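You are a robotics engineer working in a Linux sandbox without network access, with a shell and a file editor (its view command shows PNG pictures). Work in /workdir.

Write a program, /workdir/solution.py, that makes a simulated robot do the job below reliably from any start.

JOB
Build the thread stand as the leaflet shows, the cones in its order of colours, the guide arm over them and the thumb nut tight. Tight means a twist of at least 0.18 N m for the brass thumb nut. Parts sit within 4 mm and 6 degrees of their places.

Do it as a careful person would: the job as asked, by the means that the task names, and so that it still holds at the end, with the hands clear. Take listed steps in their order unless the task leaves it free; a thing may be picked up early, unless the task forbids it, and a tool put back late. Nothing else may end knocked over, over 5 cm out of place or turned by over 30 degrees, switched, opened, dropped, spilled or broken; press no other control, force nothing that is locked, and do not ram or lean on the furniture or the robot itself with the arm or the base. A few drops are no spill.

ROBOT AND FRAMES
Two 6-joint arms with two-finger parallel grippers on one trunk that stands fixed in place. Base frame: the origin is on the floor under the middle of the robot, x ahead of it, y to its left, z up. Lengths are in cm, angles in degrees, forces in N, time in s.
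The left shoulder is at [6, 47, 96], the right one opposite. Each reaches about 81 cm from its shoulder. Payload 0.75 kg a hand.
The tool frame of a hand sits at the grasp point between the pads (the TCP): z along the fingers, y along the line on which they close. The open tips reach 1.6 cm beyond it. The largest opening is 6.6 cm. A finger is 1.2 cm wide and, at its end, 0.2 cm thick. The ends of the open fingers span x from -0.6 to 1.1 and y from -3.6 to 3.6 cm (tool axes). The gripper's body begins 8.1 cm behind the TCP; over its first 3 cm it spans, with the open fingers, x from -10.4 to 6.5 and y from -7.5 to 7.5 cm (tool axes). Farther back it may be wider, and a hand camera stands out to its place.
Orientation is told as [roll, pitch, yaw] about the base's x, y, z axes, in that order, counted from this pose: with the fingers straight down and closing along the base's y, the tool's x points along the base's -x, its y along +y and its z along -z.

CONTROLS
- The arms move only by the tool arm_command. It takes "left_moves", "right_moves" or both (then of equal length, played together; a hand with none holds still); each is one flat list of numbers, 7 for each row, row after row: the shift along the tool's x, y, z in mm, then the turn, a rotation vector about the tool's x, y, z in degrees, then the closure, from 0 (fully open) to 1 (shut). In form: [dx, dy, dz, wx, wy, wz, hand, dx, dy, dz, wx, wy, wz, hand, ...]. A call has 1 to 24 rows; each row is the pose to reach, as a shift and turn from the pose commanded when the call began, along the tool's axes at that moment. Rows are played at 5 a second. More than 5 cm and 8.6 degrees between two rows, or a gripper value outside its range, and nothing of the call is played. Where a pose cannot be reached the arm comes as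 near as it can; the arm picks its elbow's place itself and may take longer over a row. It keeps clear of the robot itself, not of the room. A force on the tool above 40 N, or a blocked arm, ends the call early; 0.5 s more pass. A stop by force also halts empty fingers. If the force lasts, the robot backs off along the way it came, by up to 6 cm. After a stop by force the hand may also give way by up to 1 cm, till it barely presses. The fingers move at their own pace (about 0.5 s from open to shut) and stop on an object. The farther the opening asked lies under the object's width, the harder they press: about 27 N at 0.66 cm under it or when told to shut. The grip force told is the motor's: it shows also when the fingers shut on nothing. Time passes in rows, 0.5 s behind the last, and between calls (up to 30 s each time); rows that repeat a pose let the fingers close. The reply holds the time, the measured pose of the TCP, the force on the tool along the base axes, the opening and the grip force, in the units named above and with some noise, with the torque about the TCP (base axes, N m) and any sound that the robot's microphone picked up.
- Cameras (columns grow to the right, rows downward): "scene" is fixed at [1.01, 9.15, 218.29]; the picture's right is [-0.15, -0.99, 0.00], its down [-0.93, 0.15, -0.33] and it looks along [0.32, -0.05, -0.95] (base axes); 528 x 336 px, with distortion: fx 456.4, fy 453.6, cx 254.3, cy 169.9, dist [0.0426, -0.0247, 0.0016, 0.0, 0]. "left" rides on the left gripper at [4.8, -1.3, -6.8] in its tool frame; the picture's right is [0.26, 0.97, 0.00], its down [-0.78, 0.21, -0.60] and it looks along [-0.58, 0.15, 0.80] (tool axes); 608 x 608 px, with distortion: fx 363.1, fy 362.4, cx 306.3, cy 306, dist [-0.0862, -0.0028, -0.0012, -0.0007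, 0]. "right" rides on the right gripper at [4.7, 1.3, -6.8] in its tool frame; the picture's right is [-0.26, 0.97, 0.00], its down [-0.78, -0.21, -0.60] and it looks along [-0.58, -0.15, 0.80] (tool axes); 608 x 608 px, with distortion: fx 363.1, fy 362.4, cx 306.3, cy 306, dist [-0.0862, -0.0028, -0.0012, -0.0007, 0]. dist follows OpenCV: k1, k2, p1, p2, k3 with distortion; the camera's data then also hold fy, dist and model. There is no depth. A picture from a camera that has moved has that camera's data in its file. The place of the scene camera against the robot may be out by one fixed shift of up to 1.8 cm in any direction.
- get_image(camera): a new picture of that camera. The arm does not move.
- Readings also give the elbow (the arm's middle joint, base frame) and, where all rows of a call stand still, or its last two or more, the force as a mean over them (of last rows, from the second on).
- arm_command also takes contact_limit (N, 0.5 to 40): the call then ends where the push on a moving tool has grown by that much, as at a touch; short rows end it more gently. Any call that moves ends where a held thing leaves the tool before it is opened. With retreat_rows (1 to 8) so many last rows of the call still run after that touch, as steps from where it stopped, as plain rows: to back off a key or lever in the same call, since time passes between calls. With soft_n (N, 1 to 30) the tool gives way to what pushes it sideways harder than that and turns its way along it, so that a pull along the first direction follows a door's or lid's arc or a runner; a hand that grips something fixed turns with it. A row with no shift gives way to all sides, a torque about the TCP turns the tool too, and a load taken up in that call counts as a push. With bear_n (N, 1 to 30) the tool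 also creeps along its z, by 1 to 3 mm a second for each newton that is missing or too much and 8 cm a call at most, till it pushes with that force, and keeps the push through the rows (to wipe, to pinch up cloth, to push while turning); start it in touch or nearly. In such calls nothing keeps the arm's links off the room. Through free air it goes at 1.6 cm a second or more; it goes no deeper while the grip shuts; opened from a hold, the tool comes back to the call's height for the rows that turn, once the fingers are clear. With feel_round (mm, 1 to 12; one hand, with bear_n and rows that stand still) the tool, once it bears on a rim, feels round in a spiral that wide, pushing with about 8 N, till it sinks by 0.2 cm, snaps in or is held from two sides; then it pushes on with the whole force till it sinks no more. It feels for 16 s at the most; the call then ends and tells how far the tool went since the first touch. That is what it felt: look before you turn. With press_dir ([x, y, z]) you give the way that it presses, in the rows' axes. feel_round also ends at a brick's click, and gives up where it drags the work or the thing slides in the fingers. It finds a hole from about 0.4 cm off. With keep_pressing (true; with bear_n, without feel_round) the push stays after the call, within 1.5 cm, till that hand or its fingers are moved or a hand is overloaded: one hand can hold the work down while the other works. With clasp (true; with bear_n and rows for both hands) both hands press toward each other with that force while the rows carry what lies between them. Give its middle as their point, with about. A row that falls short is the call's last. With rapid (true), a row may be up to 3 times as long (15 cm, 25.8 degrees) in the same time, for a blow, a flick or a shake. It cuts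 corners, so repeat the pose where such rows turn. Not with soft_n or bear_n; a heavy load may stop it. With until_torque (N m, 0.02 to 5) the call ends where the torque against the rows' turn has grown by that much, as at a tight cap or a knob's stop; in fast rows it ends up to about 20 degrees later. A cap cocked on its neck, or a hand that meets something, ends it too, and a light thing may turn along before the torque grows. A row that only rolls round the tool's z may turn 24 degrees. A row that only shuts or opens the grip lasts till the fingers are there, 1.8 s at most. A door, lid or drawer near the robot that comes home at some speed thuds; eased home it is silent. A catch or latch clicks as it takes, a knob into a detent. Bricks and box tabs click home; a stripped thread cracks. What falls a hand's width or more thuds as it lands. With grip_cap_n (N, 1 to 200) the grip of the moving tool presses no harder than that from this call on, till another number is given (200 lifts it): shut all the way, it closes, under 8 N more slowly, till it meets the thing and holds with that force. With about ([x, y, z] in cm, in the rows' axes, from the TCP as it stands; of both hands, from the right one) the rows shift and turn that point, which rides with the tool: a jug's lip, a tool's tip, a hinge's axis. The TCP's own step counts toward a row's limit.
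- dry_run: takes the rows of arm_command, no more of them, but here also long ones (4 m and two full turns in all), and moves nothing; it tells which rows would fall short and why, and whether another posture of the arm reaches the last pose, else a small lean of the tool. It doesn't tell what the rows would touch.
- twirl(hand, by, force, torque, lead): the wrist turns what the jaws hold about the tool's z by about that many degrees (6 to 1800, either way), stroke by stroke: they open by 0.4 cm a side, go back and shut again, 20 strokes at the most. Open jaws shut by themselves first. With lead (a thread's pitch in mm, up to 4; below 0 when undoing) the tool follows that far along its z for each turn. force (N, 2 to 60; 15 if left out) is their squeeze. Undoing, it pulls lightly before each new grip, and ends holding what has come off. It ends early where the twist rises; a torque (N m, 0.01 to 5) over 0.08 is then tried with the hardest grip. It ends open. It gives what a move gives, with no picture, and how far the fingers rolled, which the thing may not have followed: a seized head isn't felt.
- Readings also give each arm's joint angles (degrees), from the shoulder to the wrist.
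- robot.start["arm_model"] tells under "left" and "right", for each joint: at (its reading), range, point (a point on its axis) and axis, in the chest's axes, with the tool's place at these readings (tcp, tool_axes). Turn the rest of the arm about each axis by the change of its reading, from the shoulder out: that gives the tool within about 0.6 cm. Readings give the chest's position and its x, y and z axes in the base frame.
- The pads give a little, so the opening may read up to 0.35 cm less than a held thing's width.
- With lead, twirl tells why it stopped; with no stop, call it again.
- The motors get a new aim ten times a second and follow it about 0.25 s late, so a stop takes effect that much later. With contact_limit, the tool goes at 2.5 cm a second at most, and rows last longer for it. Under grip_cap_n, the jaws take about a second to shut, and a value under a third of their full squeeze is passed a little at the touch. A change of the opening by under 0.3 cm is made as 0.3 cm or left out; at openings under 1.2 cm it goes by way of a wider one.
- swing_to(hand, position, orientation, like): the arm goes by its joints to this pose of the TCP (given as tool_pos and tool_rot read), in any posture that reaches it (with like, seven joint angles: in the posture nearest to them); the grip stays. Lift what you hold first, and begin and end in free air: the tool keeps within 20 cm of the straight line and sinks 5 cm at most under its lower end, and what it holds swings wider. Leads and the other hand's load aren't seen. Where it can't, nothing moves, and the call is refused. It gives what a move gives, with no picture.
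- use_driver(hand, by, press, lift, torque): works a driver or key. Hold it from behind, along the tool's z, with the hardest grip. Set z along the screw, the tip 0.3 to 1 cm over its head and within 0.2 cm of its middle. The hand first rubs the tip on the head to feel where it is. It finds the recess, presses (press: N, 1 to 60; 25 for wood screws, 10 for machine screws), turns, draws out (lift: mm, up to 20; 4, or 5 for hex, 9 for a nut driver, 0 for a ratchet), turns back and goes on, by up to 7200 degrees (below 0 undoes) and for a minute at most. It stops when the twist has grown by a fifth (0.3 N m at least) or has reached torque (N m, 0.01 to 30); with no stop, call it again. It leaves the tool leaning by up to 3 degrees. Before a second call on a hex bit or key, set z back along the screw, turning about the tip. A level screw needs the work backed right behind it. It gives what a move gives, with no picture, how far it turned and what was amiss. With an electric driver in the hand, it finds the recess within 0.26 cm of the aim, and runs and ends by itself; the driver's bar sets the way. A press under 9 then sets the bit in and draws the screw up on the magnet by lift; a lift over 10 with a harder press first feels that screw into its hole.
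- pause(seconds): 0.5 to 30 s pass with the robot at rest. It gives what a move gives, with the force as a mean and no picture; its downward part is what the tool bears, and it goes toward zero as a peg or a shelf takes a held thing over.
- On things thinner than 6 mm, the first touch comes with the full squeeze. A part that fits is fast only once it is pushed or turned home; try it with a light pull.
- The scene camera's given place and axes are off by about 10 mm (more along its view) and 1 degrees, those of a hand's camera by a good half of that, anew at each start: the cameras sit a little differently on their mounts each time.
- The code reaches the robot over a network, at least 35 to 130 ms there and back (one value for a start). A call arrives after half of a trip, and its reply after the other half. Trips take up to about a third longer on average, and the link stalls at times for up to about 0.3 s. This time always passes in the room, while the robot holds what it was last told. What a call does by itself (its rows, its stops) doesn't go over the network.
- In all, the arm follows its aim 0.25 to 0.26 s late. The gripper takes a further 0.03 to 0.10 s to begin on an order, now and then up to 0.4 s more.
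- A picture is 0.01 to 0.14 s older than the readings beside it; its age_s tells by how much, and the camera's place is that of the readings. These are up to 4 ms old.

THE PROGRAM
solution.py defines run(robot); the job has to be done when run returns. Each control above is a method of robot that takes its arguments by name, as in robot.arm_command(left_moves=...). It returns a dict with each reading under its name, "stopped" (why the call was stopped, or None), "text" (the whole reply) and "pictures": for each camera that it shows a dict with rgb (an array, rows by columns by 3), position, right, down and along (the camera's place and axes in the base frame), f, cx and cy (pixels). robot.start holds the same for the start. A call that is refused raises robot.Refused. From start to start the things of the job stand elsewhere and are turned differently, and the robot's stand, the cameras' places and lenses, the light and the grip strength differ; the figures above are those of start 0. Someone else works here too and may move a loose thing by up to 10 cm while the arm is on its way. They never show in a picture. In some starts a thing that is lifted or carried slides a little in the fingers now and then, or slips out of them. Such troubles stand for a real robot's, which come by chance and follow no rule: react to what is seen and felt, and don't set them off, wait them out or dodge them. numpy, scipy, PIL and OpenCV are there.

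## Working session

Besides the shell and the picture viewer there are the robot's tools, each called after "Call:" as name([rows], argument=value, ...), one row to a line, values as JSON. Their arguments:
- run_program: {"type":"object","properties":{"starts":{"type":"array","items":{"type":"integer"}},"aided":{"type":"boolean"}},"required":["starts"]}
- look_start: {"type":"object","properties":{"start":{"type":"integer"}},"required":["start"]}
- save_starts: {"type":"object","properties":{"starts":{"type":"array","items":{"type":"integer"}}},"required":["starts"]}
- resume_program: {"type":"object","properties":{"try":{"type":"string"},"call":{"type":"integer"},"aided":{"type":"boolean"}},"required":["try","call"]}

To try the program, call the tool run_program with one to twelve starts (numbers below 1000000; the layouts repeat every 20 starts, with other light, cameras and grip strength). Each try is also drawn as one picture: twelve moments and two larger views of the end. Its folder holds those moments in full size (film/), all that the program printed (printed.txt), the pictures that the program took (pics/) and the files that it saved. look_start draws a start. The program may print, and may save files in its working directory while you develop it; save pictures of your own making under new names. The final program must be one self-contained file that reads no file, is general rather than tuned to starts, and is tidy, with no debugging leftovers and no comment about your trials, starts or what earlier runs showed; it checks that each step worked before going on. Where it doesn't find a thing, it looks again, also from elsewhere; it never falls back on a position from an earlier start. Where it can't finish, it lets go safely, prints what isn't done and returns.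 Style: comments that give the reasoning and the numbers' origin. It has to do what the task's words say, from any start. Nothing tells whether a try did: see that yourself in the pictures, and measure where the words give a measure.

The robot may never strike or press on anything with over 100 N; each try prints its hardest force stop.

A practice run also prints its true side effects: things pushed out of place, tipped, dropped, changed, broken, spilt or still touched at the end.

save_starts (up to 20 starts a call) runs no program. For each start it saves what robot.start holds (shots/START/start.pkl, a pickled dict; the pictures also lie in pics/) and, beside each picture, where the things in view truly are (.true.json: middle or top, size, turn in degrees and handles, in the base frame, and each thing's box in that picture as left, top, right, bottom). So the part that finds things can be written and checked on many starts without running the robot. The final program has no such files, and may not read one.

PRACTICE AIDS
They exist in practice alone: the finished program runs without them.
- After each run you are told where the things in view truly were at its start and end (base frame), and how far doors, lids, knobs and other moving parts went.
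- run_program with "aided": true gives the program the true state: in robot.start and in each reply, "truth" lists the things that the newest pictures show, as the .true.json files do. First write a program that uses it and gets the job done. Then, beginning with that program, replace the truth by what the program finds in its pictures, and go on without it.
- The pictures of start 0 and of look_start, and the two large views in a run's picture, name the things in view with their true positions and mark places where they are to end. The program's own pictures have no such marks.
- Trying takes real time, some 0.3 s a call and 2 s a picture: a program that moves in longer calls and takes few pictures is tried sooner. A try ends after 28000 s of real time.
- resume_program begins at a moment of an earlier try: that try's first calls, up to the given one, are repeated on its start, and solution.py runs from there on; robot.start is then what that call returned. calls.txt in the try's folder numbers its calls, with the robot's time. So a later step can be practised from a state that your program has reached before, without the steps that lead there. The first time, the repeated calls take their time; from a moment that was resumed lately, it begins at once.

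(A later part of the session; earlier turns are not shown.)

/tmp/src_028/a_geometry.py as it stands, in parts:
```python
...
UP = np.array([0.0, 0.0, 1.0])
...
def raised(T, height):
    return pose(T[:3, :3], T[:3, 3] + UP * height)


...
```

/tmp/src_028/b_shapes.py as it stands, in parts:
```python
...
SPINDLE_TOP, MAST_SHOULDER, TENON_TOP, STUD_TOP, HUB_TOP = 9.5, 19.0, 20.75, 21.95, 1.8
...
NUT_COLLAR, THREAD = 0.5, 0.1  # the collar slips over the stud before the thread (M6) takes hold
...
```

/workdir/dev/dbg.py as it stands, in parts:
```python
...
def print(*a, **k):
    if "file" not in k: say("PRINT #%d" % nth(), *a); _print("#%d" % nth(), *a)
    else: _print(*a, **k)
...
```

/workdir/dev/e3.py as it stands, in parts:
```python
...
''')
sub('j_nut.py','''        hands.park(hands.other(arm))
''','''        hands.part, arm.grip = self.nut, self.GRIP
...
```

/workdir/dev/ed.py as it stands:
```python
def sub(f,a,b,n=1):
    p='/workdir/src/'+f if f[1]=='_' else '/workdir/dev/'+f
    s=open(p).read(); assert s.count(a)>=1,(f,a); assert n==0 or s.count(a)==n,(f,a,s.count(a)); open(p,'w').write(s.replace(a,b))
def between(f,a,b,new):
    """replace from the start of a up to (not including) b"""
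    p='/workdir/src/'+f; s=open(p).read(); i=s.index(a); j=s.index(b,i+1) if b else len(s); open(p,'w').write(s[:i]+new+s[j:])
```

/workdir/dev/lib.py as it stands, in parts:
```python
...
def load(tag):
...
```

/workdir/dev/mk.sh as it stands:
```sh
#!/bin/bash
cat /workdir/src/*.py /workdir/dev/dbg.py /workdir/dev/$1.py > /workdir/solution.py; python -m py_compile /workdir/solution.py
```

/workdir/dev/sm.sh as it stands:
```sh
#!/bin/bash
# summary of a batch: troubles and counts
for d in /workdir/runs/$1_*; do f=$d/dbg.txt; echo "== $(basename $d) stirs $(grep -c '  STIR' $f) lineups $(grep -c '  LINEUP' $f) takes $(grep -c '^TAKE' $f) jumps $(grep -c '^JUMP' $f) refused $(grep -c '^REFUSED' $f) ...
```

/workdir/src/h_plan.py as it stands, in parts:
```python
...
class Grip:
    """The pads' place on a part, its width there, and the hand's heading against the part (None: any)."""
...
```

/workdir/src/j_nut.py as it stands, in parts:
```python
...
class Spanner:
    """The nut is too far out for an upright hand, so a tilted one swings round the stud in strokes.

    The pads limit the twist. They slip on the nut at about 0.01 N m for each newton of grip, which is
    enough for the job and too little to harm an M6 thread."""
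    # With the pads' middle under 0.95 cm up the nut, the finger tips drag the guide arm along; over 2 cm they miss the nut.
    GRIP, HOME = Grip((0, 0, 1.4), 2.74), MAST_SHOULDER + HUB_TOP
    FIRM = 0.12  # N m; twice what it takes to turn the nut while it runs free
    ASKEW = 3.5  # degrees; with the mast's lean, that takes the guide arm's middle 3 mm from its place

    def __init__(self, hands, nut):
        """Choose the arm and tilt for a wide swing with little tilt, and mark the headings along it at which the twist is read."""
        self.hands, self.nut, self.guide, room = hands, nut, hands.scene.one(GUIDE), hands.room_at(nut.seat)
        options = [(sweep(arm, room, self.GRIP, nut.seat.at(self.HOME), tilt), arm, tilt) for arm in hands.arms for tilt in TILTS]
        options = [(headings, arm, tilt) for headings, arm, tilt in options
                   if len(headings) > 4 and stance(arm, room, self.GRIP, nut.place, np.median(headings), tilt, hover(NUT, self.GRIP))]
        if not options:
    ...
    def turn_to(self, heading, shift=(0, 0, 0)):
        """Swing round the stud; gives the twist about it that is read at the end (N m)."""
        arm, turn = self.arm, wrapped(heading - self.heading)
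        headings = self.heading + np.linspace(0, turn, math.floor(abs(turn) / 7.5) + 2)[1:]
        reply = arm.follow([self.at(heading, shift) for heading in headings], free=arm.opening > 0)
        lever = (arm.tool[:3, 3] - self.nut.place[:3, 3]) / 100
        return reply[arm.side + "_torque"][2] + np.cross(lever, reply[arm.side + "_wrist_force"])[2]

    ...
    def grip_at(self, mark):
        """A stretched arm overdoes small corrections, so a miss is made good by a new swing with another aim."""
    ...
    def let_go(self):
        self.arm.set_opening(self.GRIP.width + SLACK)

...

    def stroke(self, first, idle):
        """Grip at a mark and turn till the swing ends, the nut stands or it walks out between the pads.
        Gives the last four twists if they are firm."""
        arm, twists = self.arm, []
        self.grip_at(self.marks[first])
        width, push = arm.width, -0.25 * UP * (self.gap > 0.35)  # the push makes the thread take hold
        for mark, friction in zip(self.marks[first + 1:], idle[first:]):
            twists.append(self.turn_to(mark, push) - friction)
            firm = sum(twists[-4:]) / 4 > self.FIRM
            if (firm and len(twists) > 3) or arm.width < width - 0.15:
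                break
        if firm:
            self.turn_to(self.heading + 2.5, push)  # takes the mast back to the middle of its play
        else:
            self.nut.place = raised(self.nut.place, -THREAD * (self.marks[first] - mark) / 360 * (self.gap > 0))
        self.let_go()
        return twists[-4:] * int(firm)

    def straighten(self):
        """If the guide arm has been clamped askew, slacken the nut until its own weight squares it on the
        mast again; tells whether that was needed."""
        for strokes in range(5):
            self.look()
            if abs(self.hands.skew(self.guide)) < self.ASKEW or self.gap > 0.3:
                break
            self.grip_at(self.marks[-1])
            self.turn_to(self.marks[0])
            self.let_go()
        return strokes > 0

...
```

```bash
cat > /tmp/e.py <<'E'
from ed import *
sub('j_nut.py','''    # With the pads' middle under 0.95 cm up the nut, the finger tips drag the guide arm along; over 2 cm they miss the nut.
    GRIP, HOME = Grip((0, 0, 1.4), 2.74), MAST_SHOULDER + HUB_TOP''','''    # With the pads' middle under 0.95 cm up the nut, the finger tips drag the guide arm along; over 1.8 cm they miss the knurls.
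    GRIP, HOME = Grip((0, 0, 1.33), 2.74), MAST_SHOULDER + HUB_TOP''')
sub('j_nut.py','ASKEW = 3.5  #','ASKEW = 3.0  #')
between('j_nut.py','    def stroke(self, first, idle):','    def straighten','''    def turn_gripping(self, heading):
        """Turn with the nut between the pads; gives the twist, or None if the nut has walked out between them.
        While it is high on the stud, a push of 2 N makes the thread take hold."""
        width = self.arm.width
        try:
            twist = self.turn_to(heading, -0.25 * UP * (self.gap > 0.35))
        except Trouble:
            if self.arm.width > width - 0.15:
                raise
        return twist if self.arm.width > width - 0.15 else None

    def stroke(self, first, idle):
        """Grip at a mark and turn till the swing ends, the nut stands or it is lost. Gives the last four twists if they are firm."""
        twists, firm = [], False
        self.grip_at(self.marks[first])
        for mark, friction in zip(self.marks[first + 1:], idle[first:]):
            twist = self.turn_gripping(mark)
            if twist is None:
                break
            twists.append(twist - friction)
            firm = np.mean(twists[-4:]) > self.FIRM
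            if firm and len(twists) > 3:
                self.turn_gripping(self.heading + 2.5)  # takes the mast back to the middle of its play
                break
        if not firm:
            self.nut.place = raised(self.nut.place, -THREAD * (self.marks[first] - mark) / 360 * (self.gap > 0))
        self.let_go()
        return twists[-4:] * int(firm)

''')
E
cd /workdir/dev; PYTHONPATH=. python /tmp/e.py; cat m0.py; ls ../runs | grep start51; grep -nE "^(TAKE|PUT|STOPPED|TROUBLE|PRINT|LOSE|MOVED|CRASH|SOUND|JUMP)" ../runs/017_start51/dbg.txt | cut -c1-200 | tail -20
```

```text
017_start51
48:TAKE #39 spin16 [ 50.1  -33.73   0.6 ] right tilt 20 heading -21 grip [0.  0.  8.2] cost 0.6 cpu 64
59:PUT #49 [44.32  4.75  1.  ] heading 53 cost 0.2 watcher True
92:TAKE #83 spin15 [ 50.13 -29.22   0.59] right tilt 0 heading 22 grip [0.  0.  8.2] cost 0.0 cpu 84
103:PUT #92 [ 44.56 -14.24   0.99] heading 40 cost 0.0 watcher True
123:TAKE #110 spin14 [ 50.09 -24.69   0.57] right tilt 0 heading 27 grip [0.  0.  8.2] cost 0.0 cpu 97
132:STOPPED stopped in row 6 (right hand): the held thing left the tool; the commanded pose is now the measured one
133:TROUBLE in follow 118 Slipped the spindle slipped out of the right hand
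134:PRINT #118 the spindle slipped out of the right hand
136:LOSE spin14 [ 50.06 -24.74   5.1 ]
138:PRINT #119 no spindle is to be found for the open seats
141:PRINT #119 no spindle is to be found for the open seats
144:PRINT #119 no spindle is to be found for the open seats
147:PRINT #119 no spindle is to be found for the open seats
150:PRINT #119 no spindle is to be found for the open seats
153:PRINT #119 no spindle is to be found for the open seats
156:PRINT #119 no spindle is to be found for the open seats
159:PRINT #119 no spindle is to be found for the open seats
160:TROUBLE in install 119 Trouble too many tries have failed
161:PRINT #119 giving up: too many tries have failed
176:PRINT #126 not done: spindle: 2 of 3 in place; dish: 0 of 3 in place; sleeve: 0 of 3 in place; cone: 0 of 3 in place; mast: 0 of 1 in place; guide arm: 0 of 1 in place; thumb nut: 0 of 1 in place;
```

```bash
cd /workdir/dev; cat m0.py | head; python - <<'E'
import pickle
log=[l for l in pickle.load(open('/workdir/runs/017_start51/log.pkl','rb')) if 'refused' not in l[2]]
for i in list(range(114,127)):
    n,k,r=log[i]
    print(i,n,r.get('right_tool_pos'),r.get('right_width'),[ (t['centre'],t.get('tilt')) for t in r.get('truth') or [] if 'spindle' in t['name']])
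E
grep -c JUMP ../runs/028_*/dbg.txt; grep -h -E "^(MOVED|LOSE)" ../runs/028_*/dbg.txt | head -20; grep -l "left the tool" ../runs/*/dbg.txt
```

```text
114 get_image None None [([50.0, -25.0, 79.3], 0), ([44.5, -14.5, 79.8], 0), ([44.5, 4.5, 79.8], 0)]
115 arm_command [50.42, -24.96, 83.9] 2.27 [([50.0, -25.0, 79.3], 0), ([44.5, -14.5, 79.8], 0), ([44.5, 4.5, 79.8], 0)]
116 get_image None None [([50.0, -25.0, 79.3], 0), ([44.5, -14.5, 79.8], 0), ([44.5, 4.5, 79.8], 0)]
117 arm_command [50.41, -24.96, 83.77] 0.66 [([50.0, -25.0, 79.4], 0), ([44.5, -14.5, 79.8], 0), ([44.5, 4.5, 79.8], 0)]
118 arm_command [50.37, -24.97, 88.29] 0.0 [([50.0, -25.0, 79.4], 0), ([44.5, -14.5, 79.8], 0), ([44.5, 4.5, 79.8], 0)]
119 arm_command [50.36, -24.98, 88.28] 1.5 [([50.0, -25.0, 79.3], 0), ([44.5, -14.5, 79.8], 0), ([44.5, 4.5, 79.8], 0)]
120 swing_to [50.33, -24.99, 88.25] 1.5 [([50.0, -25.0, 79.3], 0), ([44.5, -14.5, 79.8], 0), ([44.5, 4.5, 79.8], 0)]
121 get_image None None [([50.0, -25.0, 79.3], 0), ([44.5, -14.5, 79.8], 0), ([44.5, 4.5, 79.8], 0)]
122 swing_to [50.33, -25.0, 88.24] 1.5 [([50.0, -25.0, 79.3], 0), ([44.5, -14.5, 79.8], 0), ([44.5, 4.5, 79.8], 0)]
123 swing_to [26.84, -20.28, 99.01] 1.5 [([50.0, -25.0, 79.3], 0), ([44.5, -14.5, 79.8], 0), ([44.5, 4.5, 79.8], 0)]
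124 arm_command [26.79, -20.24, 99.0] 6.58 [([50.0, -25.0, 79.3], 0), ([44.5, -14.5, 79.8], 0), ([44.5, 4.5, 79.8], 0)]
125 get_image None None [([50.0, -25.0, 79.3], 0), ([44.5, -14.5, 79.8], 0), ([44.5, 4.5, 79.8], 0)]
126 swing_to [21.74, -34.28, 107.75] 6.58 [([50.0, -25.0, 79.3], 0), ([44.5, -14.5, 79.8], 0), ([44.5, 4.5, 79.8], 0)]
../runs/028_start100/dbg.txt:2
../runs/028_start103/dbg.txt:1
../runs/028_start105/dbg.txt:4
../runs/028_start106/dbg.txt:3
../runs/028_start112/dbg.txt:8
../runs/028_start114/dbg.txt:3
../runs/028_start115/dbg.txt:3
../runs/028_start116/dbg.txt:0
../runs/028_start118/dbg.txt:0
../runs/028_start119/dbg.txt:1
../runs/017_start41/dbg.txt
../runs/017_start51/dbg.txt
../runs/020_start42/dbg.txt
../runs/021_start41/dbg.txt
../runs/022_start41/dbg.txt
../runs/023_start41/dbg.txt
../runs/029_start103/dbg.txt
```

```bash
cd /workdir/dev; ls m0.py; wc -c m0.py; grep -H -E "^(MOVED)" ../runs/*/dbg.txt | cut -c1-160| head -20; ./mk.sh m0; du -sh /workdir/runs; df -h /workdir | tail -1
```

```text
m0.py
1 m0.py
../runs/017_start42/dbg.txt:MOVED slee8 [ 35.3  -19.13  -0.  ] [ 36.08 -24.94   0.  ]
../runs/017_start42/dbg.txt:MOVED slee8 [ 36.07 -24.94   0.  ] [ 36.21 -25.98  -0.  ]
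5.9G	/workdir/runs
/dev/vda        252G  7.4G   74G  10% /
```

Call:
run_program(starts=[51,109,117,121,122,124,127,128,130,133], aided=true)

```text
start 51: the program ran to its end; ended at 1271 s after 880 calls; force stops 0; side effects: none; picture: runs/030_start51/film.png
truly, at the start (base frame, cm): spindle middle [50.0, -25.0, 79.3], turned -90.0 degrees; cone dish middle [31.2, 14.5, 74.8], turned -107.0 degrees; tapered sleeve middle [33.1, 29.8, 75.6], turned 13.0 degrees; overlock cone middle [44.2, 23.6, 79.0], turned 5.0 degrees; spindle middle [50.0, -29.5, 79.3], turned -90.0 degrees; cone dish middle [42.4, 15.1, 74.8], turned 87.0 degrees; tapered sleeve middle [34.7, -6.6, 75.6], turned -177.0 degrees; overlock cone middle [61.7, 25.6, 79.0], turned 166.0 degrees; spindle middle [50.0, -34.0, 79.3], turned -90.0 degrees; cone dish middle [32.5, 1.8, 74.8], turned -34.0 degrees; tapered sleeve middle [29.0, -20.1, 75.6], turned 19.0 degrees; overlock cone middle [35.3, 23.3, 79.0], turned -83.0 degrees; square mast middle [50.0, -39.5, 85.6], turned -90.0 degrees; thread guide arm middle [40.2, -30.3, 74.9], turned 101.0 degrees; brass thumb nut middle [30.9, -30.2, 74.7], turned 107.0 degrees; thread stand leaflet middle [64.2, -2.5, 87.3], turned -89.0 degrees
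truly, at the end (base frame, cm): cone dish middle [44.5, 4.5, 78.0], turned -104.0 degrees; overlock cone middle [44.5, 4.6, 82.5], turned -12.0 degrees; cone dish middle [44.5, -5.0, 78.0], turned 7.0 degrees; overlock cone middle [44.6, -5.0, 82.5], turned 130.0 degrees; cone dish middle [44.5, -14.5, 78.0], turned -55.0 degrees; overlock cone middle [44.6, -14.5, 82.5], turned -92.0 degrees; square mast middle [50.4, -5.0, 86.0], turned -90.0 degrees; thread guide arm middle [47.5, -4.9, 94.9], turned -92.0 degrees; brass thumb nut middle [50.3, -5.0, 96.5], turned 74.0 degrees
truly, parts that move: light switch rocker turns from -7 (shut) to 7 (open) degrees: 7 at the start, 7 to 7 on the way, 7 at the end
#871 the thumb nut holds a twist of 0.30 N m
#878 the thread stand is built

start 109: the program ran to its end; ended at 1276 s after 872 calls; force stops 0; side effects: none; picture: runs/030_start109/film.png
truly, at the start (base frame, cm): spindle middle [50.0, -20.0, 79.3], turned -90.0 degrees; cone dish middle [32.4, 20.4, 74.8], turned -57.0 degrees; tapered sleeve middle [36.9, 10.9, 75.6], turned 67.0 degrees; overlock cone middle [42.1, 30.5, 79.0], turned -79.0 degrees; spindle middle [50.0, -24.5, 79.3], turned -90.0 degrees; cone dish middle [42.2, 21.3, 74.8], turned -19.0 degrees; tapered sleeve middle [32.1, -2.9, 75.6], turned -77.0 degrees; overlock cone middle [52.7, 32.5, 79.0], turned 60.0 degrees; spindle middle [50.0, -29.0, 79.3], turned -90.0 degrees; cone dish middle [50.9, 20.5, 74.8], turned -90.0 degrees; tapered sleeve middle [36.0, -10.1, 75.6], turned 17.0 degrees; overlock cone middle [30.5, 31.8, 79.0], turned -91.0 degrees; square mast middle [50.0, -34.5, 85.6], turned -90.0 degrees; thread guide arm middle [38.2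, -25.5, 74.9], turned 84.0 degrees; brass thumb nut middle [29.6, 8.5, 74.7], turned -142.0 degrees; thread stand leaflet middle [64.7, 4.0, 87.3], turned -90.0 degrees
truly, at the end (base frame, cm): cone dish middle [44.5, 0.0, 78.0], turned -63.0 degrees; overlock cone middle [44.5, 9.4, 82.5], turned -99.0 degrees; cone dish middle [44.5, 9.5, 78.0], turned -26.0 degrees; overlock cone middle [44.5, -0.1, 82.5], turned 25.0 degrees; cone dish middle [44.5, -9.5, 78.0], turned -167.0 degrees; overlock cone middle [44.4, -9.5, 82.5], turned -139.0 degrees; square mast middle [50.5, 0.0, 86.0], turned -1.0 degrees; thread guide arm middle [47.7, 0.0, 94.9], turned -91.0 degrees; brass thumb nut middle [50.4, 0.0, 96.5], turned 146.0 degrees
#864 the thumb nut holds a twist of 0.34 N m
#872 the thread stand is built

start 117: the program ran to its end; ended at 1357 s after 928 calls; force stops 0; side effects: none; picture: runs/030_start117/film.png
truly, at the start (base frame, cm): spindle middle [50.0, -20.0, 79.3], turned -90.0 degrees; cone dish middle [32.8, 25.0, 74.8], turned -97.0 degrees; tapered sleeve middle [34.6, -14.3, 75.6], turned -94.0 degrees; overlock cone middle [37.4, 12.3, 79.0], turned -94.0 degrees; spindle middle [50.0, -24.5, 79.3], turned -90.0 degrees; cone dish middle [42.2, 30.0, 74.8], turned 177.0 degrees; tapered sleeve middle [31.4, 2.8, 75.6], turned -52.0 degrees; overlock cone middle [66.5, 31.0, 79.0], turned -145.0 degrees; spindle middle [50.0, -29.0, 79.3], turned -90.0 degrees; cone dish middle [52.9, 30.9, 74.8], turned 93.0 degrees; tapered sleeve middle [30.2, 9.9, 75.6], turned -34.0 degrees; overlock cone middle [48.3, 20.7, 79.0], turned 111.0 degrees; square mast middle [50.0, -34.5, 85.6], turned -90.0 degrees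; thread guide arm middle [36.6, -25.5, 74.9], turned 179.0 degrees; brass thumb nut middle [33.2, -8.5, 74.7], turned -24.0 degrees; thread stand leaflet middle [64.4, 2.3, 87.3], turned -92.0 degrees
truly, at the end (base frame, cm): cone dish middle [44.6, 9.5, 78.0], turned -102.0 degrees; overlock cone middle [44.5, 9.5, 82.5], turned -90.0 degrees; cone dish middle [44.6, 0.0, 78.0], turned 152.0 degrees; overlock cone middle [44.6, 0.0, 82.5], turned -169.0 degrees; cone dish middle [44.5, -9.5, 78.0], turned 97.0 degrees; overlock cone middle [44.5, -9.6, 82.5], turned 124.0 degrees; square mast middle [50.4, 0.0, 86.0], turned -1.0 degrees; thread guide arm middle [47.7, 0.1, 94.9], turned -91.0 degrees; brass thumb nut middle [50.4, 0.0, 96.5], turned -32.0 degrees
truly, parts that move: light switch rocker turns from -7 (shut) to 7 (open) degrees: 7 at the start, 7 to 7 on the way, 7 at the end
#164 the dish can't be made out in the left hand; trying again
#921 the thumb nut holds a twist of 0.32 N m
#928 the thread stand is built

start 121: the program ran to its end; ended at 1249 s after 892 calls; force stops 0; side effects: none; picture: runs/030_start121/film.png
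truly, at the start (base frame, cm): spindle middle [50.0, -25.0, 79.3], turned -90.0 degrees; cone dish middle [30.1, 15.9, 74.8], turned -172.0 degrees; tapered sleeve middle [27.2, 24.7, 75.6], turned -106.0 degrees; overlock cone middle [41.7, 26.7, 79.0], turned -18.0 degrees; spindle middle [50.0, -29.5, 79.3], turned -90.0 degrees; cone dish middle [39.1, 14.1, 74.8], turned -161.0 degrees; tapered sleeve middle [29.7, 4.7, 75.6], turned -28.0 degrees; overlock cone middle [62.7, 27.4, 79.0], turned 112.0 degrees; spindle middle [50.0, -34.0, 79.3], turned -90.0 degrees; cone dish middle [37.5, -0.3, 74.8], turned -108.0 degrees; tapered sleeve middle [46.8, 13.4, 75.6], turned -64.0 degrees; overlock cone middle [33.7, 24.3, 79.0], turned -96.0 degrees; square mast middle [50.0, -39.5, 85.6], turned -90.0 degrees; thread guide arm middle [40.6, -32.5, 74.9], turned -102.0 degrees; brass thumb nut middle [33.4, -10.1, 74.7], turned 111.0 degrees; thread stand leaflet middle [64.5, -7.1, 87.3], turned -89.0 degrees
truly, at the end (base frame, cm): cone dish middle [44.5, -5.0, 78.0], turned 163.0 degrees; overlock cone middle [44.6, 4.4, 82.5], turned -36.0 degrees; cone dish middle [44.5, 4.5, 78.0], turned 99.0 degrees; overlock cone middle [44.6, -5.1, 82.5], turned 77.0 degrees; cone dish middle [44.6, -14.5, 78.0], turned -73.0 degrees; overlock cone middle [44.7, -14.4, 82.5], turned -127.0 degrees; square mast middle [50.5, -5.0, 86.0], turned -91.0 degrees; thread guide arm middle [47.7, -4.9, 94.9], turned -91.0 degrees; brass thumb nut middle [50.4, -5.0, 96.5], turned 77.0 degrees
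truly, parts that move: light switch rocker turns from -7 (shut) to 7 (open) degrees: 7 at the start, 7 to 7 on the way, 7 at the end
#160 the dish isn't where it was
#279 the left arm can't follow the path; trying again
#884 the thumb nut holds a twist of 0.40 N m
#891 the thread stand is built

start 122: the program ran to its end; ended at 1243 s after 880 calls; force stops 0; side effects: none; picture: runs/030_start122/film.png
truly, at the start (base frame, cm): spindle middle [55.0, -25.0, 79.3], turned -90.0 degrees; cone dish middle [35.6, 16.0, 74.8], turned -105.0 degrees; tapered sleeve middle [37.7, 8.3, 75.6], turned 40.0 degrees; overlock cone middle [51.6, 27.2, 79.0], turned -91.0 degrees; spindle middle [55.0, -29.5, 79.3], turned -90.0 degrees; cone dish middle [45.8, 11.8, 74.8], turned 36.0 degrees; tapered sleeve middle [42.7, -2.4, 75.6], turned -169.0 degrees; overlock cone middle [65.9, 26.5, 79.0], turned -68.0 degrees; spindle middle [55.0, -34.0, 79.3], turned -90.0 degrees; cone dish middle [55.1, 14.7, 74.8], turned -84.0 degrees; tapered sleeve middle [35.4, -19.3, 75.6], turned -134.0 degrees; overlock cone middle [42.1, 26.3, 79.0], turned -7.0 degrees; square mast middle [55.0, -39.5, 85.6], turned -90.0 degrees; thread guide arm middle [44.9, -27.7, 74.9], turned -84.0 degrees; brass thumb nut middle [37.1, 0.1, 74.7], turned -61.0 degrees; thread stand leaflet middle [70.1, -1.2, 87.3], turned -91.0 degrees
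truly, at the end (base frame, cm): cone dish middle [49.5, -14.5, 78.0], turned -145.0 degrees; overlock cone middle [49.5, 4.4, 82.5], turned -112.0 degrees; cone dish middle [49.5, -5.0, 78.0], turned 39.0 degrees; overlock cone middle [49.4, -5.0, 82.5], turned -99.0 degrees; cone dish middle [49.5, 4.4, 78.0], turned -94.0 degrees; overlock cone middle [49.6, -14.4, 82.5], turned -32.0 degrees; square mast middle [55.5, -5.0, 86.0], turned -91.0 degrees; thread guide arm middle [52.7, -4.9, 94.9], turned -92.0 degrees; brass thumb nut middle [55.4, -5.0, 96.5], turned -91.0 degrees
truly, parts that move: light switch rocker turns from -7 (shut) to 7 (open) degrees: 7 at the start, 7 to 7 on the way, 7 at the end
#870 the thumb nut holds a twist of 0.33 N m
#877 the thread stand is built

start 124: the program ran to its end; ended at 1277 s after 875 calls; force stops 0; side effects: none; picture: runs/030_start124/film.png
truly, at the start (base frame, cm): spindle middle [50.0, -20.0, 79.3], turned -90.0 degrees; cone dish middle [32.0, 10.9, 74.8], turned -96.0 degrees; tapered sleeve middle [33.2, -11.3, 75.6], turned -33.0 degrees; overlock cone middle [44.3, 31.0, 79.0], turned -143.0 degrees; spindle middle [50.0, -24.5, 79.3], turned -90.0 degrees; cone dish middle [40.3, 16.5, 74.8], turned 1.0 degrees; tapered sleeve middle [30.0, -0.2, 75.6], turned 149.0 degrees; overlock cone middle [52.6, 31.7, 79.0], turned -88.0 degrees; spindle middle [50.0, -29.0, 79.3], turned -90.0 degrees; cone dish middle [48.5, 18.7, 74.8], turned -11.0 degrees; tapered sleeve middle [27.1, -17.0, 75.6], turned -10.0 degrees; overlock cone middle [30.3, 20.4, 79.0], turned -62.0 degrees; square mast middle [50.0, -34.5, 85.6], turned -90.0 degrees; thread guide arm middle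 [38.1, -28.3, 74.9], turned -97.0 degrees; brass thumb nut middle [31.4, -5.4, 74.7], turned -179.0 degrees; thread stand leaflet middle [64.7, 4.0, 87.3], turned -90.0 degrees
truly, at the end (base frame, cm): cone dish middle [44.5, -9.5, 78.0], turned -116.0 degrees; overlock cone middle [44.5, 9.5, 82.5], turned -163.0 degrees; cone dish middle [44.5, 0.0, 78.0], turned 17.0 degrees; overlock cone middle [44.6, 0.0, 82.5], turned -121.0 degrees; cone dish middle [44.5, 9.5, 78.0], turned -21.0 degrees; overlock cone middle [44.5, -9.4, 82.5], turned -95.0 degrees; square mast middle [50.4, 0.0, 86.0], turned 0.0 degrees; thread guide arm middle [47.5, 0.0, 94.9], turned -91.0 degrees; brass thumb nut middle [50.3, 0.0, 96.5], turned -149.0 degrees
#868 the thumb nut holds a twist of 0.34 N m
#875 the thread stand is built

start 127: the program ran to its end; ended at 338 s after 194 calls; force stops 0; side effects: none; picture: runs/030_start127/film.png
truly, at the start (base frame, cm): spindle middle [50.0, -25.0, 79.3], turned -90.0 degrees; cone dish middle [40.7, 25.6, 74.8], turned 0.0 degrees; tapered sleeve middle [33.4, 9.5, 75.6], turned -97.0 degrees; overlock cone middle [65.4, 26.2, 79.0], turned -110.0 degrees; spindle middle [50.0, -29.5, 79.3], turned -90.0 degrees; cone dish middle [42.3, 15.4, 74.8], turned -21.0 degrees; tapered sleeve middle [32.6, -14.4, 75.6], turned 167.0 degrees; overlock cone middle [51.6, 26.8, 79.0], turned -92.0 degrees; spindle middle [50.0, -34.0, 79.3], turned -90.0 degrees; cone dish middle [50.9, 15.5, 74.8], turned -90.0 degrees; tapered sleeve middle [32.5, -5.3, 75.6], turned -111.0 degrees; overlock cone middle [32.1, 20.8, 79.0], turned -104.0 degrees; square mast middle [50.0, -39.5, 85.6], turned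 -90.0 degrees; thread guide arm middle [39.7, -29.8, 74.9], turned -80.0 degrees; brass thumb nut middle [29.6, -31.4, 74.7], turned -159.0 degrees; thread stand leaflet middle [64.7, -1.0, 87.3], turned -90.0 degrees
truly, at the end (base frame, cm): spindle middle [44.4, -4.9, 79.8], turned -69.0 degrees; cone dish middle [40.7, 25.6, 74.8], turned 0.0 degrees; tapered sleeve middle [33.4, 9.5, 75.6], turned -97.0 degrees; overlock cone middle [65.4, 26.2, 79.0], turned -110.0 degrees; spindle middle [44.5, -14.5, 79.8], turned -72.0 degrees; cone dish middle [44.6, 4.5, 78.0], turned -27.0 degrees; tapered sleeve middle [32.6, -14.4, 75.6], turned 167.0 degrees; overlock cone middle [51.6, 26.8, 79.0], turned -92.0 degrees; spindle middle [44.6, 4.4, 79.8], turned -13.0 degrees; cone dish middle [44.4, -5.0, 78.0], turned -133.0 degrees; tapered sleeve middle [32.5, -5.3, 75.6], turned -111.0 degrees; overlock cone middle [32.1, 20.8, 79.0], turned -104.0 degrees; square mast middle [50.0, -39.5, 85.6], turned -90.0 degrees; thread guide arm middle [39.7, -29.8, 74.9], turned -80.0 degrees; brass thumb nut middle [29.6, -31.4, 74.7], turned -159.0 degrees
#185 neither hand can get the dish to its seat
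#185 neither hand can get the dish to its seat
#185 neither hand can get the dish to its seat
#185 neither hand can get the dish to its seat
#185 neither hand can get the dish to its seat
#185 neither hand can get the dish to its seat
#185 neither hand can get the dish to its seat
#185 neither hand can get the dish to its seat
#185 neither hand can get the dish to its seat
#185 giving up: too many tries have failed
#194 not done: dish: 2 of 3 in place; sleeve: 0 of 3 in place; cone: 0 of 3 in place; mast: 0 of 1 in place; guide arm: 0 of 1 in place; thumb nut: 0 of 1 in place; the thumb nut isn't tight

start 128: the program ran to its end; ended at 1283 s after 876 calls; force stops 0; side effects: none; picture: runs/030_start128/film.png
truly, at the start (base frame, cm): spindle middle [50.0, -20.0, 79.3], turned -90.0 degrees; cone dish middle [31.7, 20.3, 74.8], turned 81.0 degrees; tapered sleeve middle [33.1, 8.8, 75.6], turned 61.0 degrees; overlock cone middle [43.2, 29.7, 79.0], turned -90.0 degrees; spindle middle [50.0, -24.5, 79.3], turned -90.0 degrees; cone dish middle [42.0, 20.9, 74.8], turned -9.0 degrees; tapered sleeve middle [33.8, -19.1, 75.6], turned 34.0 degrees; overlock cone middle [62.0, 30.2, 79.0], turned -85.0 degrees; spindle middle [50.0, -29.0, 79.3], turned -90.0 degrees; cone dish middle [50.1, 20.6, 74.8], turned -87.0 degrees; tapered sleeve middle [28.5, -5.3, 75.6], turned -94.0 degrees; overlock cone middle [34.8, 33.9, 79.0], turned -137.0 degrees; square mast middle [50.0, -34.5, 85.6], turned -90.0 degrees; thread guide arm middle [34.6, -32.8, 74.9], turned 145.0 degrees; brass thumb nut middle [34.2, -5.9, 74.7], turned -89.0 degrees; thread stand leaflet middle [64.7, 4.0, 87.3], turned -90.0 degrees
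truly, at the end (base frame, cm): cone dish middle [44.5, -0.1, 78.0], turned 68.0 degrees; overlock cone middle [44.3, 9.3, 82.5], turned -110.0 degrees; cone dish middle [44.6, -9.5, 78.0], turned -70.0 degrees; overlock cone middle [44.5, -0.1, 82.5], turned -46.0 degrees; cone dish middle [44.5, 9.5, 78.0], turned -88.0 degrees; overlock cone middle [44.4, -9.6, 82.5], turned 167.0 degrees; square mast middle [50.4, 0.0, 86.0], turned 0.0 degrees; thread guide arm middle [47.5, 0.1, 94.9], turned -92.0 degrees; brass thumb nut middle [50.2, 0.0, 96.5], turned -90.0 degrees
truly, parts that move: light switch rocker turns from -7 (shut) to 7 (open) degrees: 7 at the start, 7 to 7 on the way, 7 at the end
#869 the thumb nut holds a twist of 0.36 N m
#876 the thread stand is built

start 130: the program ran to its end; ended at 1265 s after 855 calls; force stops 0; side effects: none; picture: runs/030_start130/film.png
truly, at the start (base frame, cm): spindle middle [50.0, -20.0, 79.3], turned -90.0 degrees; cone dish middle [33.4, 18.4, 74.8], turned -72.0 degrees; tapered sleeve middle [31.1, 9.4, 75.6], turned -80.0 degrees; overlock cone middle [42.3, 30.3, 79.0], turned -91.0 degrees; spindle middle [50.0, -24.5, 79.3], turned -90.0 degrees; cone dish middle [50.0, 29.0, 74.8], turned -88.0 degrees; tapered sleeve middle [41.1, 19.4, 75.6], turned 50.0 degrees; overlock cone middle [64.3, 31.3, 79.0], turned 112.0 degrees; spindle middle [50.0, -29.0, 79.3], turned -90.0 degrees; cone dish middle [50.0, 20.6, 74.8], turned -93.0 degrees; tapered sleeve middle [34.6, -9.3, 75.6], turned -93.0 degrees; overlock cone middle [33.7, 29.4, 79.0], turned -101.0 degrees; square mast middle [50.0, -34.5, 85.6], turned -90.0 degrees; thread guide arm middle [33.3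, -28.2, 74.9], turned 70.0 degrees; brass thumb nut middle [59.0, -21.5, 74.7], turned -91.0 degrees; thread stand leaflet middle [64.7, 4.0, 87.3], turned -90.0 degrees
truly, at the end (base frame, cm): cone dish middle [44.5, 0.0, 78.0], turned -75.0 degrees; overlock cone middle [44.4, 9.5, 82.5], turned -110.0 degrees; cone dish middle [44.5, -9.5, 78.0], turned -34.0 degrees; overlock cone middle [44.4, -0.1, 82.5], turned 90.0 degrees; cone dish middle [44.5, 9.4, 78.0], turned -109.0 degrees; overlock cone middle [44.3, -9.7, 82.5], turned -100.0 degrees; square mast middle [50.5, 0.0, 86.0], turned -1.0 degrees; thread guide arm middle [47.7, 0.1, 94.9], turned -92.0 degrees; brass thumb nut middle [50.4, 0.0, 96.5], turned -132.0 degrees
truly, parts that move: light switch rocker turns from -7 (shut) to 7 (open) degrees: 7 at the start, 7 to 7 on the way, 7 at the end
#848 the thumb nut holds a twist of 0.31 N m
#855 the thread stand is built

start 133: the program ran to its end; ended at 1253 s after 895 calls; force stops 0; side effects: none; picture: runs/030_start133/film.png
truly, at the start (base frame, cm): spindle middle [50.0, -20.0, 79.3], turned -90.0 degrees; cone dish middle [32.3, 18.9, 74.8], turned -110.0 degrees; tapered sleeve middle [33.2, -10.7, 75.6], turned -5.0 degrees; overlock cone middle [45.8, 29.9, 79.0], turned -46.0 degrees; spindle middle [50.0, -24.5, 79.3], turned -90.0 degrees; cone dish middle [42.4, 19.2, 74.8], turned -98.0 degrees; tapered sleeve middle [51.2, -15.7, 75.6], turned -65.0 degrees; overlock cone middle [55.1, 30.9, 79.0], turned -98.0 degrees; spindle middle [50.0, -29.0, 79.3], turned -90.0 degrees; cone dish middle [50.7, 18.9, 74.8], turned -87.0 degrees; tapered sleeve middle [56.6, -23.9, 75.6],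 turned -29.0 degrees; overlock cone middle [32.6, 29.3, 79.0], turned 144.0 degrees; square mast middle [50.0, -34.5, 85.6], turned -90.0 degrees; thread guide arm middle [34.6, -27.4, 74.9], turned 72.0 degrees; brass thumb nut middle [31.4, -1.7, 74.7], turned 148.0 degrees; thread stand leaflet middle [64.7, 4.0, 87.3], turned -90.0 degrees
truly, at the end (base frame, cm): cone dish middle [44.6, -9.5, 78.0], turned -132.0 degrees; overlock cone middle [44.4, 9.6, 82.5], turned -66.0 degrees; cone dish middle [44.5, 9.5, 78.0], turned -105.0 degrees; overlock cone middle [44.4, 0.0, 82.5], turned -131.0 degrees; cone dish middle [44.5, 0.0, 78.0], turned -105.0 degrees; overlock cone middle [44.7, -9.5, 82.5], turned 147.0 degrees; square mast middle [50.4, 0.0, 86.0], turned 0.0 degrees; thread guide arm middle [47.6, 0.0, 94.9], turned -91.0 degrees; brass thumb nut middle [50.3, 0.0, 96.5], turned 125.0 degrees
truly, parts that move: light switch rocker turns from -7 (shut) to 7 (open) degrees: 7 at the start, 7 to 7 on the way, 7 at the end
#888 the thumb nut holds a twist of 0.39 N m
#895 the thread stand is built
```

```bash
cd /workdir/dev; ./sm.sh 030 4; grep -nE "^(TAKE|PUT|STOPPED|TROUBLE|PRINT|LOSE|MOVED|CRASH|SOUND|JUMP|RELAY|CHECK)" ../runs/030_start127/dbg.txt | cut -c1-200 | head -50
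```

```text
== 030_start109 stirs 0 lineups 16 takes 15 jumps 3 refused 0 END calls 872 pics 277 cpu 292 rss 229
== 030_start117 stirs 3 lineups 18 takes 15 jumps 5 refused 0 END calls 928 pics 310 cpu 327 rss 234
== 030_start121 stirs 2 lineups 17 takes 16 jumps 2 refused 1 END calls 891 pics 280 cpu 309 rss 235
MOVED dish4 [39.19 14.14  0.01] [34.04 17.95  0.  ]
== 030_start122 stirs 1 lineups 16 takes 15 jumps 5 refused 3 END calls 877 pics 283 cpu 291 rss 232
== 030_start124 stirs 0 lineups 16 takes 15 jumps 0 refused 0 END calls 875 pics 280 cpu 288 rss 236
== 030_start127 stirs 0 lineups 5 takes 5 jumps 1 refused 0 END calls 194 pics 87 cpu 172 rss 224
== 030_start128 stirs 1 lineups 16 takes 15 jumps 2 refused 0 END calls 876 pics 282 cpu 304 rss 247
== 030_start130 stirs 1 lineups 16 takes 15 jumps 1 refused 0 END calls 855 pics 276 cpu 297 rss 239
== 030_start133 stirs 4 lineups 18 takes 15 jumps 2 refused 0 END calls 895 pics 291 cpu 306 rss 232
== 030_start51 stirs 0 lineups 16 takes 15 jumps 1 refused 2 END calls 878 pics 277 cpu 304 rss 232
35:CHECKPOINT spindle call 32
41:TAKE #35 spin16 [ 50.44 -33.6    0.6 ] right tilt 20 heading -21 grip [0.  0.  8.2] cost 0.7 cpu 40
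52:PUT #44 [44.76  4.88  0.99] heading 53 cost 0.3 watcher True
79:TAKE #65 spin14 [ 50.4 -24.6   0.6] right tilt 10 heading 27 grip [0.  0.  8.2] cost 0.1 cpu 57
90:PUT #74 [44.8  -4.61  1.  ] heading 48 cost 0.1 watcher True
113:TAKE #92 spin15 [ 50.39 -29.11   0.62] right tilt 0 heading 22 grip [0.  0.  8.2] cost 0.0 cpu 72
124:PUT #101 [ 44.82 -14.11   0.99] heading 40 cost 0.0 watcher True
147:CHECKPOINT dish call 125
154:TAKE #131 dish6 [51.04 15.9  -0.01] left tilt 20 heading -10 grip [0.   0.   1.35] cost 0.4 cpu 89
163:JUMP #139 dish6
165:PUT #139 [44.79 -4.6   3.22] heading -53 cost 1.2 watcher True
188:TAKE #159 dish4 [42.5  15.73  0.01] left tilt 0 heading -41 grip [0.   0.   1.35] cost 0.0 cpu 106
199:PUT #168 [44.73  4.81  3.19] heading -47 cost 0.9 watcher True
217:RELAY dish5 [40.89 25.84  0.01] inf None
218:PRINT #185 neither hand can get the dish to its seat
221:RELAY dish5 [40.89 25.84  0.01] inf None
222:PRINT #185 neither hand can get the dish to its seat
225:RELAY dish5 [40.89 25.84  0.01] inf None
226:PRINT #185 neither hand can get the dish to its seat
229:RELAY dish5 [40.89 25.84  0.01] inf None
230:PRINT #185 neither hand can get the dish to its seat
233:RELAY dish5 [40.89 25.84  0.01] inf None
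234:PRINT #185 neither hand can get the dish to its seat
237:RELAY dish5 [40.89 25.84  0.01] inf None
238:PRINT #185 neither hand can get the dish to its seat
241:RELAY dish5 [40.89 25.84  0.01] inf None
242:PRINT #185 neither hand can get the dish to its seat
245:RELAY dish5 [40.89 25.84  0.01] inf None
246:PRINT #185 neither hand can get the dish to its seat
249:RELAY dish5 [40.89 25.84  0.01] inf None
250:PRINT #185 neither hand can get the dish to its seat
251:TROUBLE in install 185 Trouble too many tries have failed
252:PRINT #185 giving up: too many tries have failed
272:PRINT #194 not done: dish: 2 of 3 in place; sleeve: 0 of 3 in place; cone: 0 of 3 in place; mast: 0 of 1 in place; guide arm: 0 of 1 in place; thumb nut: 0 of 1 in place; the thumb nut isn't tight
```

```bash
cd /workdir; cat src/g_room.py
```

```text
# ---------------------------------------------------------------------------------------------
# Clearance: the arm as balls (x, y, z, radius), everything else as upright rounded boxes
# ---------------------------------------------------------------------------------------------

def block_balls(x0, x1, y0, y1, z0, z1):
    low, high = np.array([x0, y0, z0]), np.array([x1, y1, z1])
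    inset = (high - low).min() / 2
    rows = [np.linspace(a + inset, b - inset, math.ceil((b - a - 2 * inset) / inset - 1e-6) + 1) for a, b in zip(low, high)]
    return [(*centre, 1.2 * inset) for centre in itertools.product(*rows)]


def finger_balls():
    """Rows of balls across the finger, which tapers to an edge 1 cm wide and 0.17 cm thick."""
    balls = []
    for z in (1.5, 1.05, 0.5, -0.15, -0.9, -1.8, -2.8, -4.0, -5.3, -6.8):
        x0, x1, y0, y1 = (np.interp(z, [-8.1, -5.5, 1.65], v) for v in ([-1.9, -2.7, -0.16], [1.9, 2.7, 0.83], [0.3, 0.4, 0], [2.8, 3.1, 0.17]))
        r = (y1 - y0) / 2
        balls += [(x, y0 + r, z, r + 0.03) for x in np.linspace(x0 + 0.8 * r, x1 - 0.8 * r, 4)]
    return np.array(balls)


FINGER_BALLS = finger_balls()
BODY_BALLS = np.array([ball for block in HAND_BLOCKS for ball in block_balls(*block)])
LINK_RADIUS = 4.2  # of the arm's links with their motors
FAR = 100.0  # the gap to what isn't there


def hand_balls(tool, width):
    """The balls of the fingers, then those of the hand's body."""
    finger = FINGER_BALLS + [0, width / 2, 0, 0]
    balls = np.vstack([finger, finger * [1, -1, 1, 1], BODY_BALLS])
    return np.c_[apply(tool, balls[:, :3]), balls[:, 3]]


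def link_balls(arm, q):
    """The tool's pose, and the balls of the forearm and the upper arm's far half."""
    tool, points, _ = arm.kin.chain(q + arm.errors[arm.ZEROS])
    shoulder, elbow, wrist = apply(arm.mount(), points[[1, 2, 4]])
    centres = np.vstack([np.linspace(wrist, elbow, 7), np.linspace(elbow, shoulder, 7)[1:4]])
    return arm.mount() @ tool, np.c_[centres, np.full(len(centres), LINK_RADIUS)]


def outline_balls(kind, place):
    points = kind.shape.points[::max(len(kind.shape.points) // 150, 1)]
    return np.c_[apply(place, points), np.full(len(points), 0.2)]


def load_balls(arm, tool):
    return outline_balls(arm.load.kind, tool @ arm.load.place) if arm.load else np.zeros((0, 4))


def arm_balls(arm, q, width):
    """A coarse stand-in for a whole arm with its load, for the other one to keep clear of."""
    tool, links = link_balls(arm, q)
    fingers, body = np.split(hand_balls(tool, width), [2 * len(FINGER_BALLS)])
    return np.vstack([fingers[3::4], body, links, load_balls(arm, tool)[::4]])


class Room:
    """What an arm has to keep clear of. Gaps are given less the margin that each sort of neighbour needs."""
    TRUNK = cuboid(-25, 12, -62, 62, -BENCH_HEIGHT, 14)  # the robot's own stand, below the shoulders

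    def __init__(self, scene, but=(), balls=None, to_come=(), surroundings=True):
        placed = [(thing.kind, thing.place) for thing in scene.things if thing not in but and not thing.holder]
        solids = [(place @ frame, size) for kind, place in [*placed, *to_come] for frame, size in kind.solids]
        solids += scene.unknown_solids() * surroundings + [self.TRUNK]
        back = np.array([inv(frame) for frame, _ in solids])
        self.turn, self.shift = back[:, :3, :3].reshape(-1, 3), back[:, :3, 3]
        self.size, self.balls = np.array([size for _, size in solids], float), balls

    def distances(self, balls):
        """From each ball to the nearest solid."""
        local = np.abs((balls[:, :3] @ self.turn.T).reshape(len(balls), -1, 3) + self.shift) - self.size[:, :3]
        x, y, z = local[..., 0], local[..., 1], local[..., 2]
        side = np.hypot(np.maximum(x, 0), np.maximum(y, 0)) + np.minimum(np.maximum(x, y), 0) - self.size[:, 3]
        return (np.hypot(np.maximum(side, 0), np.maximum(z, 0)) + np.minimum(np.maximum(side, z), 0)).min(1) - balls[:, 3]

    def gaps(self, arm, q, width, loaded=False, tips_low=False):
        """The least room left round the arm: toward the things, and toward the other arm."""
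        tool, links = link_balls(arm, q)
        balls = np.vstack([hand_balls(tool, width), links] + [load_balls(arm, tool)] * loaded)
        floor = balls[:, 2] - balls[:, 3]
        body = slice(2 * len(FINGER_BALLS), 2 * len(FINGER_BALLS) + len(BODY_BALLS) + len(links))
        gaps = np.minimum(self.distances(balls), np.inf if tips_low else floor)
        # The body is known less well than the fingers, and swings wider for the same error.
        gaps[body] = np.minimum(gaps[body], floor[body]) - 0.4
        if self.balls is None:
            return np.array([gaps.min(), FAR])
        mine = np.vstack([balls[3:body.start:4], balls[body], balls[body.stop::4]])
        apart = np.linalg.norm(mine[:, None, :3] - self.balls[:, :3], axis=2) - mine[:, 3:] - self.balls[:, 3]
        return np.array([gaps.min(), apart.min() - 3])  # 3 cm between the arms keeps the robot's own guard from stepping in

    def gap(self, arm, q, width, **options):
        return self.gaps(arm, q, width, **options).min()


def allowed(arm, q):
    """Inside the joints' ranges with room for the bands, and not so stretched that the elbow loses its say."""
    return q is not None and q[2] > 17 and (q > arm.kin.range[:, 0] + 4).all() and (q < arm.kin.range[:, 1] - 4).all()


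def route(arm, goal, room, rng):
    """Joint waypoints to `goal` with 2 cm to spare (less only near tight ends), or None."""
    start = arm.q

    def gaps(q):
        return room.gaps(arm, q, arm.width, loaded=True)

    def corners(q):
        tool = arm.true_pose(q)
        return np.vstack([tool[:3, 3], load_balls(arm, tool)[::10, :3]])

    ends = [(corners(q), gaps(q)) for q in (start, goal)]
    if ends[1][1].min() < -0.3:
        return None

    def clear(a, b):
        first = arm.command if a is start else a + arm.band(a, np.sign(a - start))
        last, way = arm.swing_command(b, a)
        steps = math.ceil(np.abs((b - a) * [1, 1, 0.8, 0.3, 0.35, 0.3]).max() / 1.5) + 1
        for s in sorted(np.arange(1, steps) / steps, key=lambda s: abs(s - 0.5)):
            # Friction holds a joint until its command has crossed the band.
            q = first + s * (last - first) - (last - b)
            q = np.where((q - a) * way > 0, q, a)
            needed = [tight - 0.25 * np.abs(tight) + 0.25 * np.linalg.norm(corners(q) - end, axis=1).max() - 0.05 for end, tight in ends]
            if (gaps(q) < np.minimum(np.minimum(*needed), 2.0)).any():
                return False
        return True

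    def lifted(q, height, back=0.0):
        """The same hand higher up and drawn back toward the shoulder, the farther where the reach asks for it."""
        T = arm.true_pose(q)
        for more in (0, 4, 8, 14):
            via = arm.joints_for(pose(T[:3, :3], T[:3, 3] + UP * height - (back + more) * unit((T[:3, 3] - arm.kin.shoulder) * [1, 1, 0])), q)
            if allowed(arm, via):
                return via
        return q

    options = [[]] + [[lifted((start + goal) / 2, h)] for h in (5, 10, 16)]
    for a, b in sorted(itertools.product((0, 4, 9, 16, 24), repeat=2), key=sum)[1:]:
        options.append([lifted(q, h) for q, h in ((start, a), (goal, b)) if h])
    options += [[lifted(start, h, back)] for h in (0, 5) for back in (6, 14)]
    for _ in range(80):
        middle = (start + goal) / 2 + rng.normal([0, -15, 5, 0, 0, 0], [18, 12, 18, 10, 15, 10])
        if allowed(arm, middle):
            leaving, arriving = (lifted(q, rng.uniform(1, 14), max(rng.uniform(-10, 12), 0)) for q in (start, goal))
            options.append([leaving, middle, arriving])
    for vias in options:
        path = [start] + vias + [goal]
        if all(gaps(via).min() > 0.5 for via in vias) and all(clear(a, b) for a, b in zip(path, path[1:])):
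            return path[1:]
    return None
```

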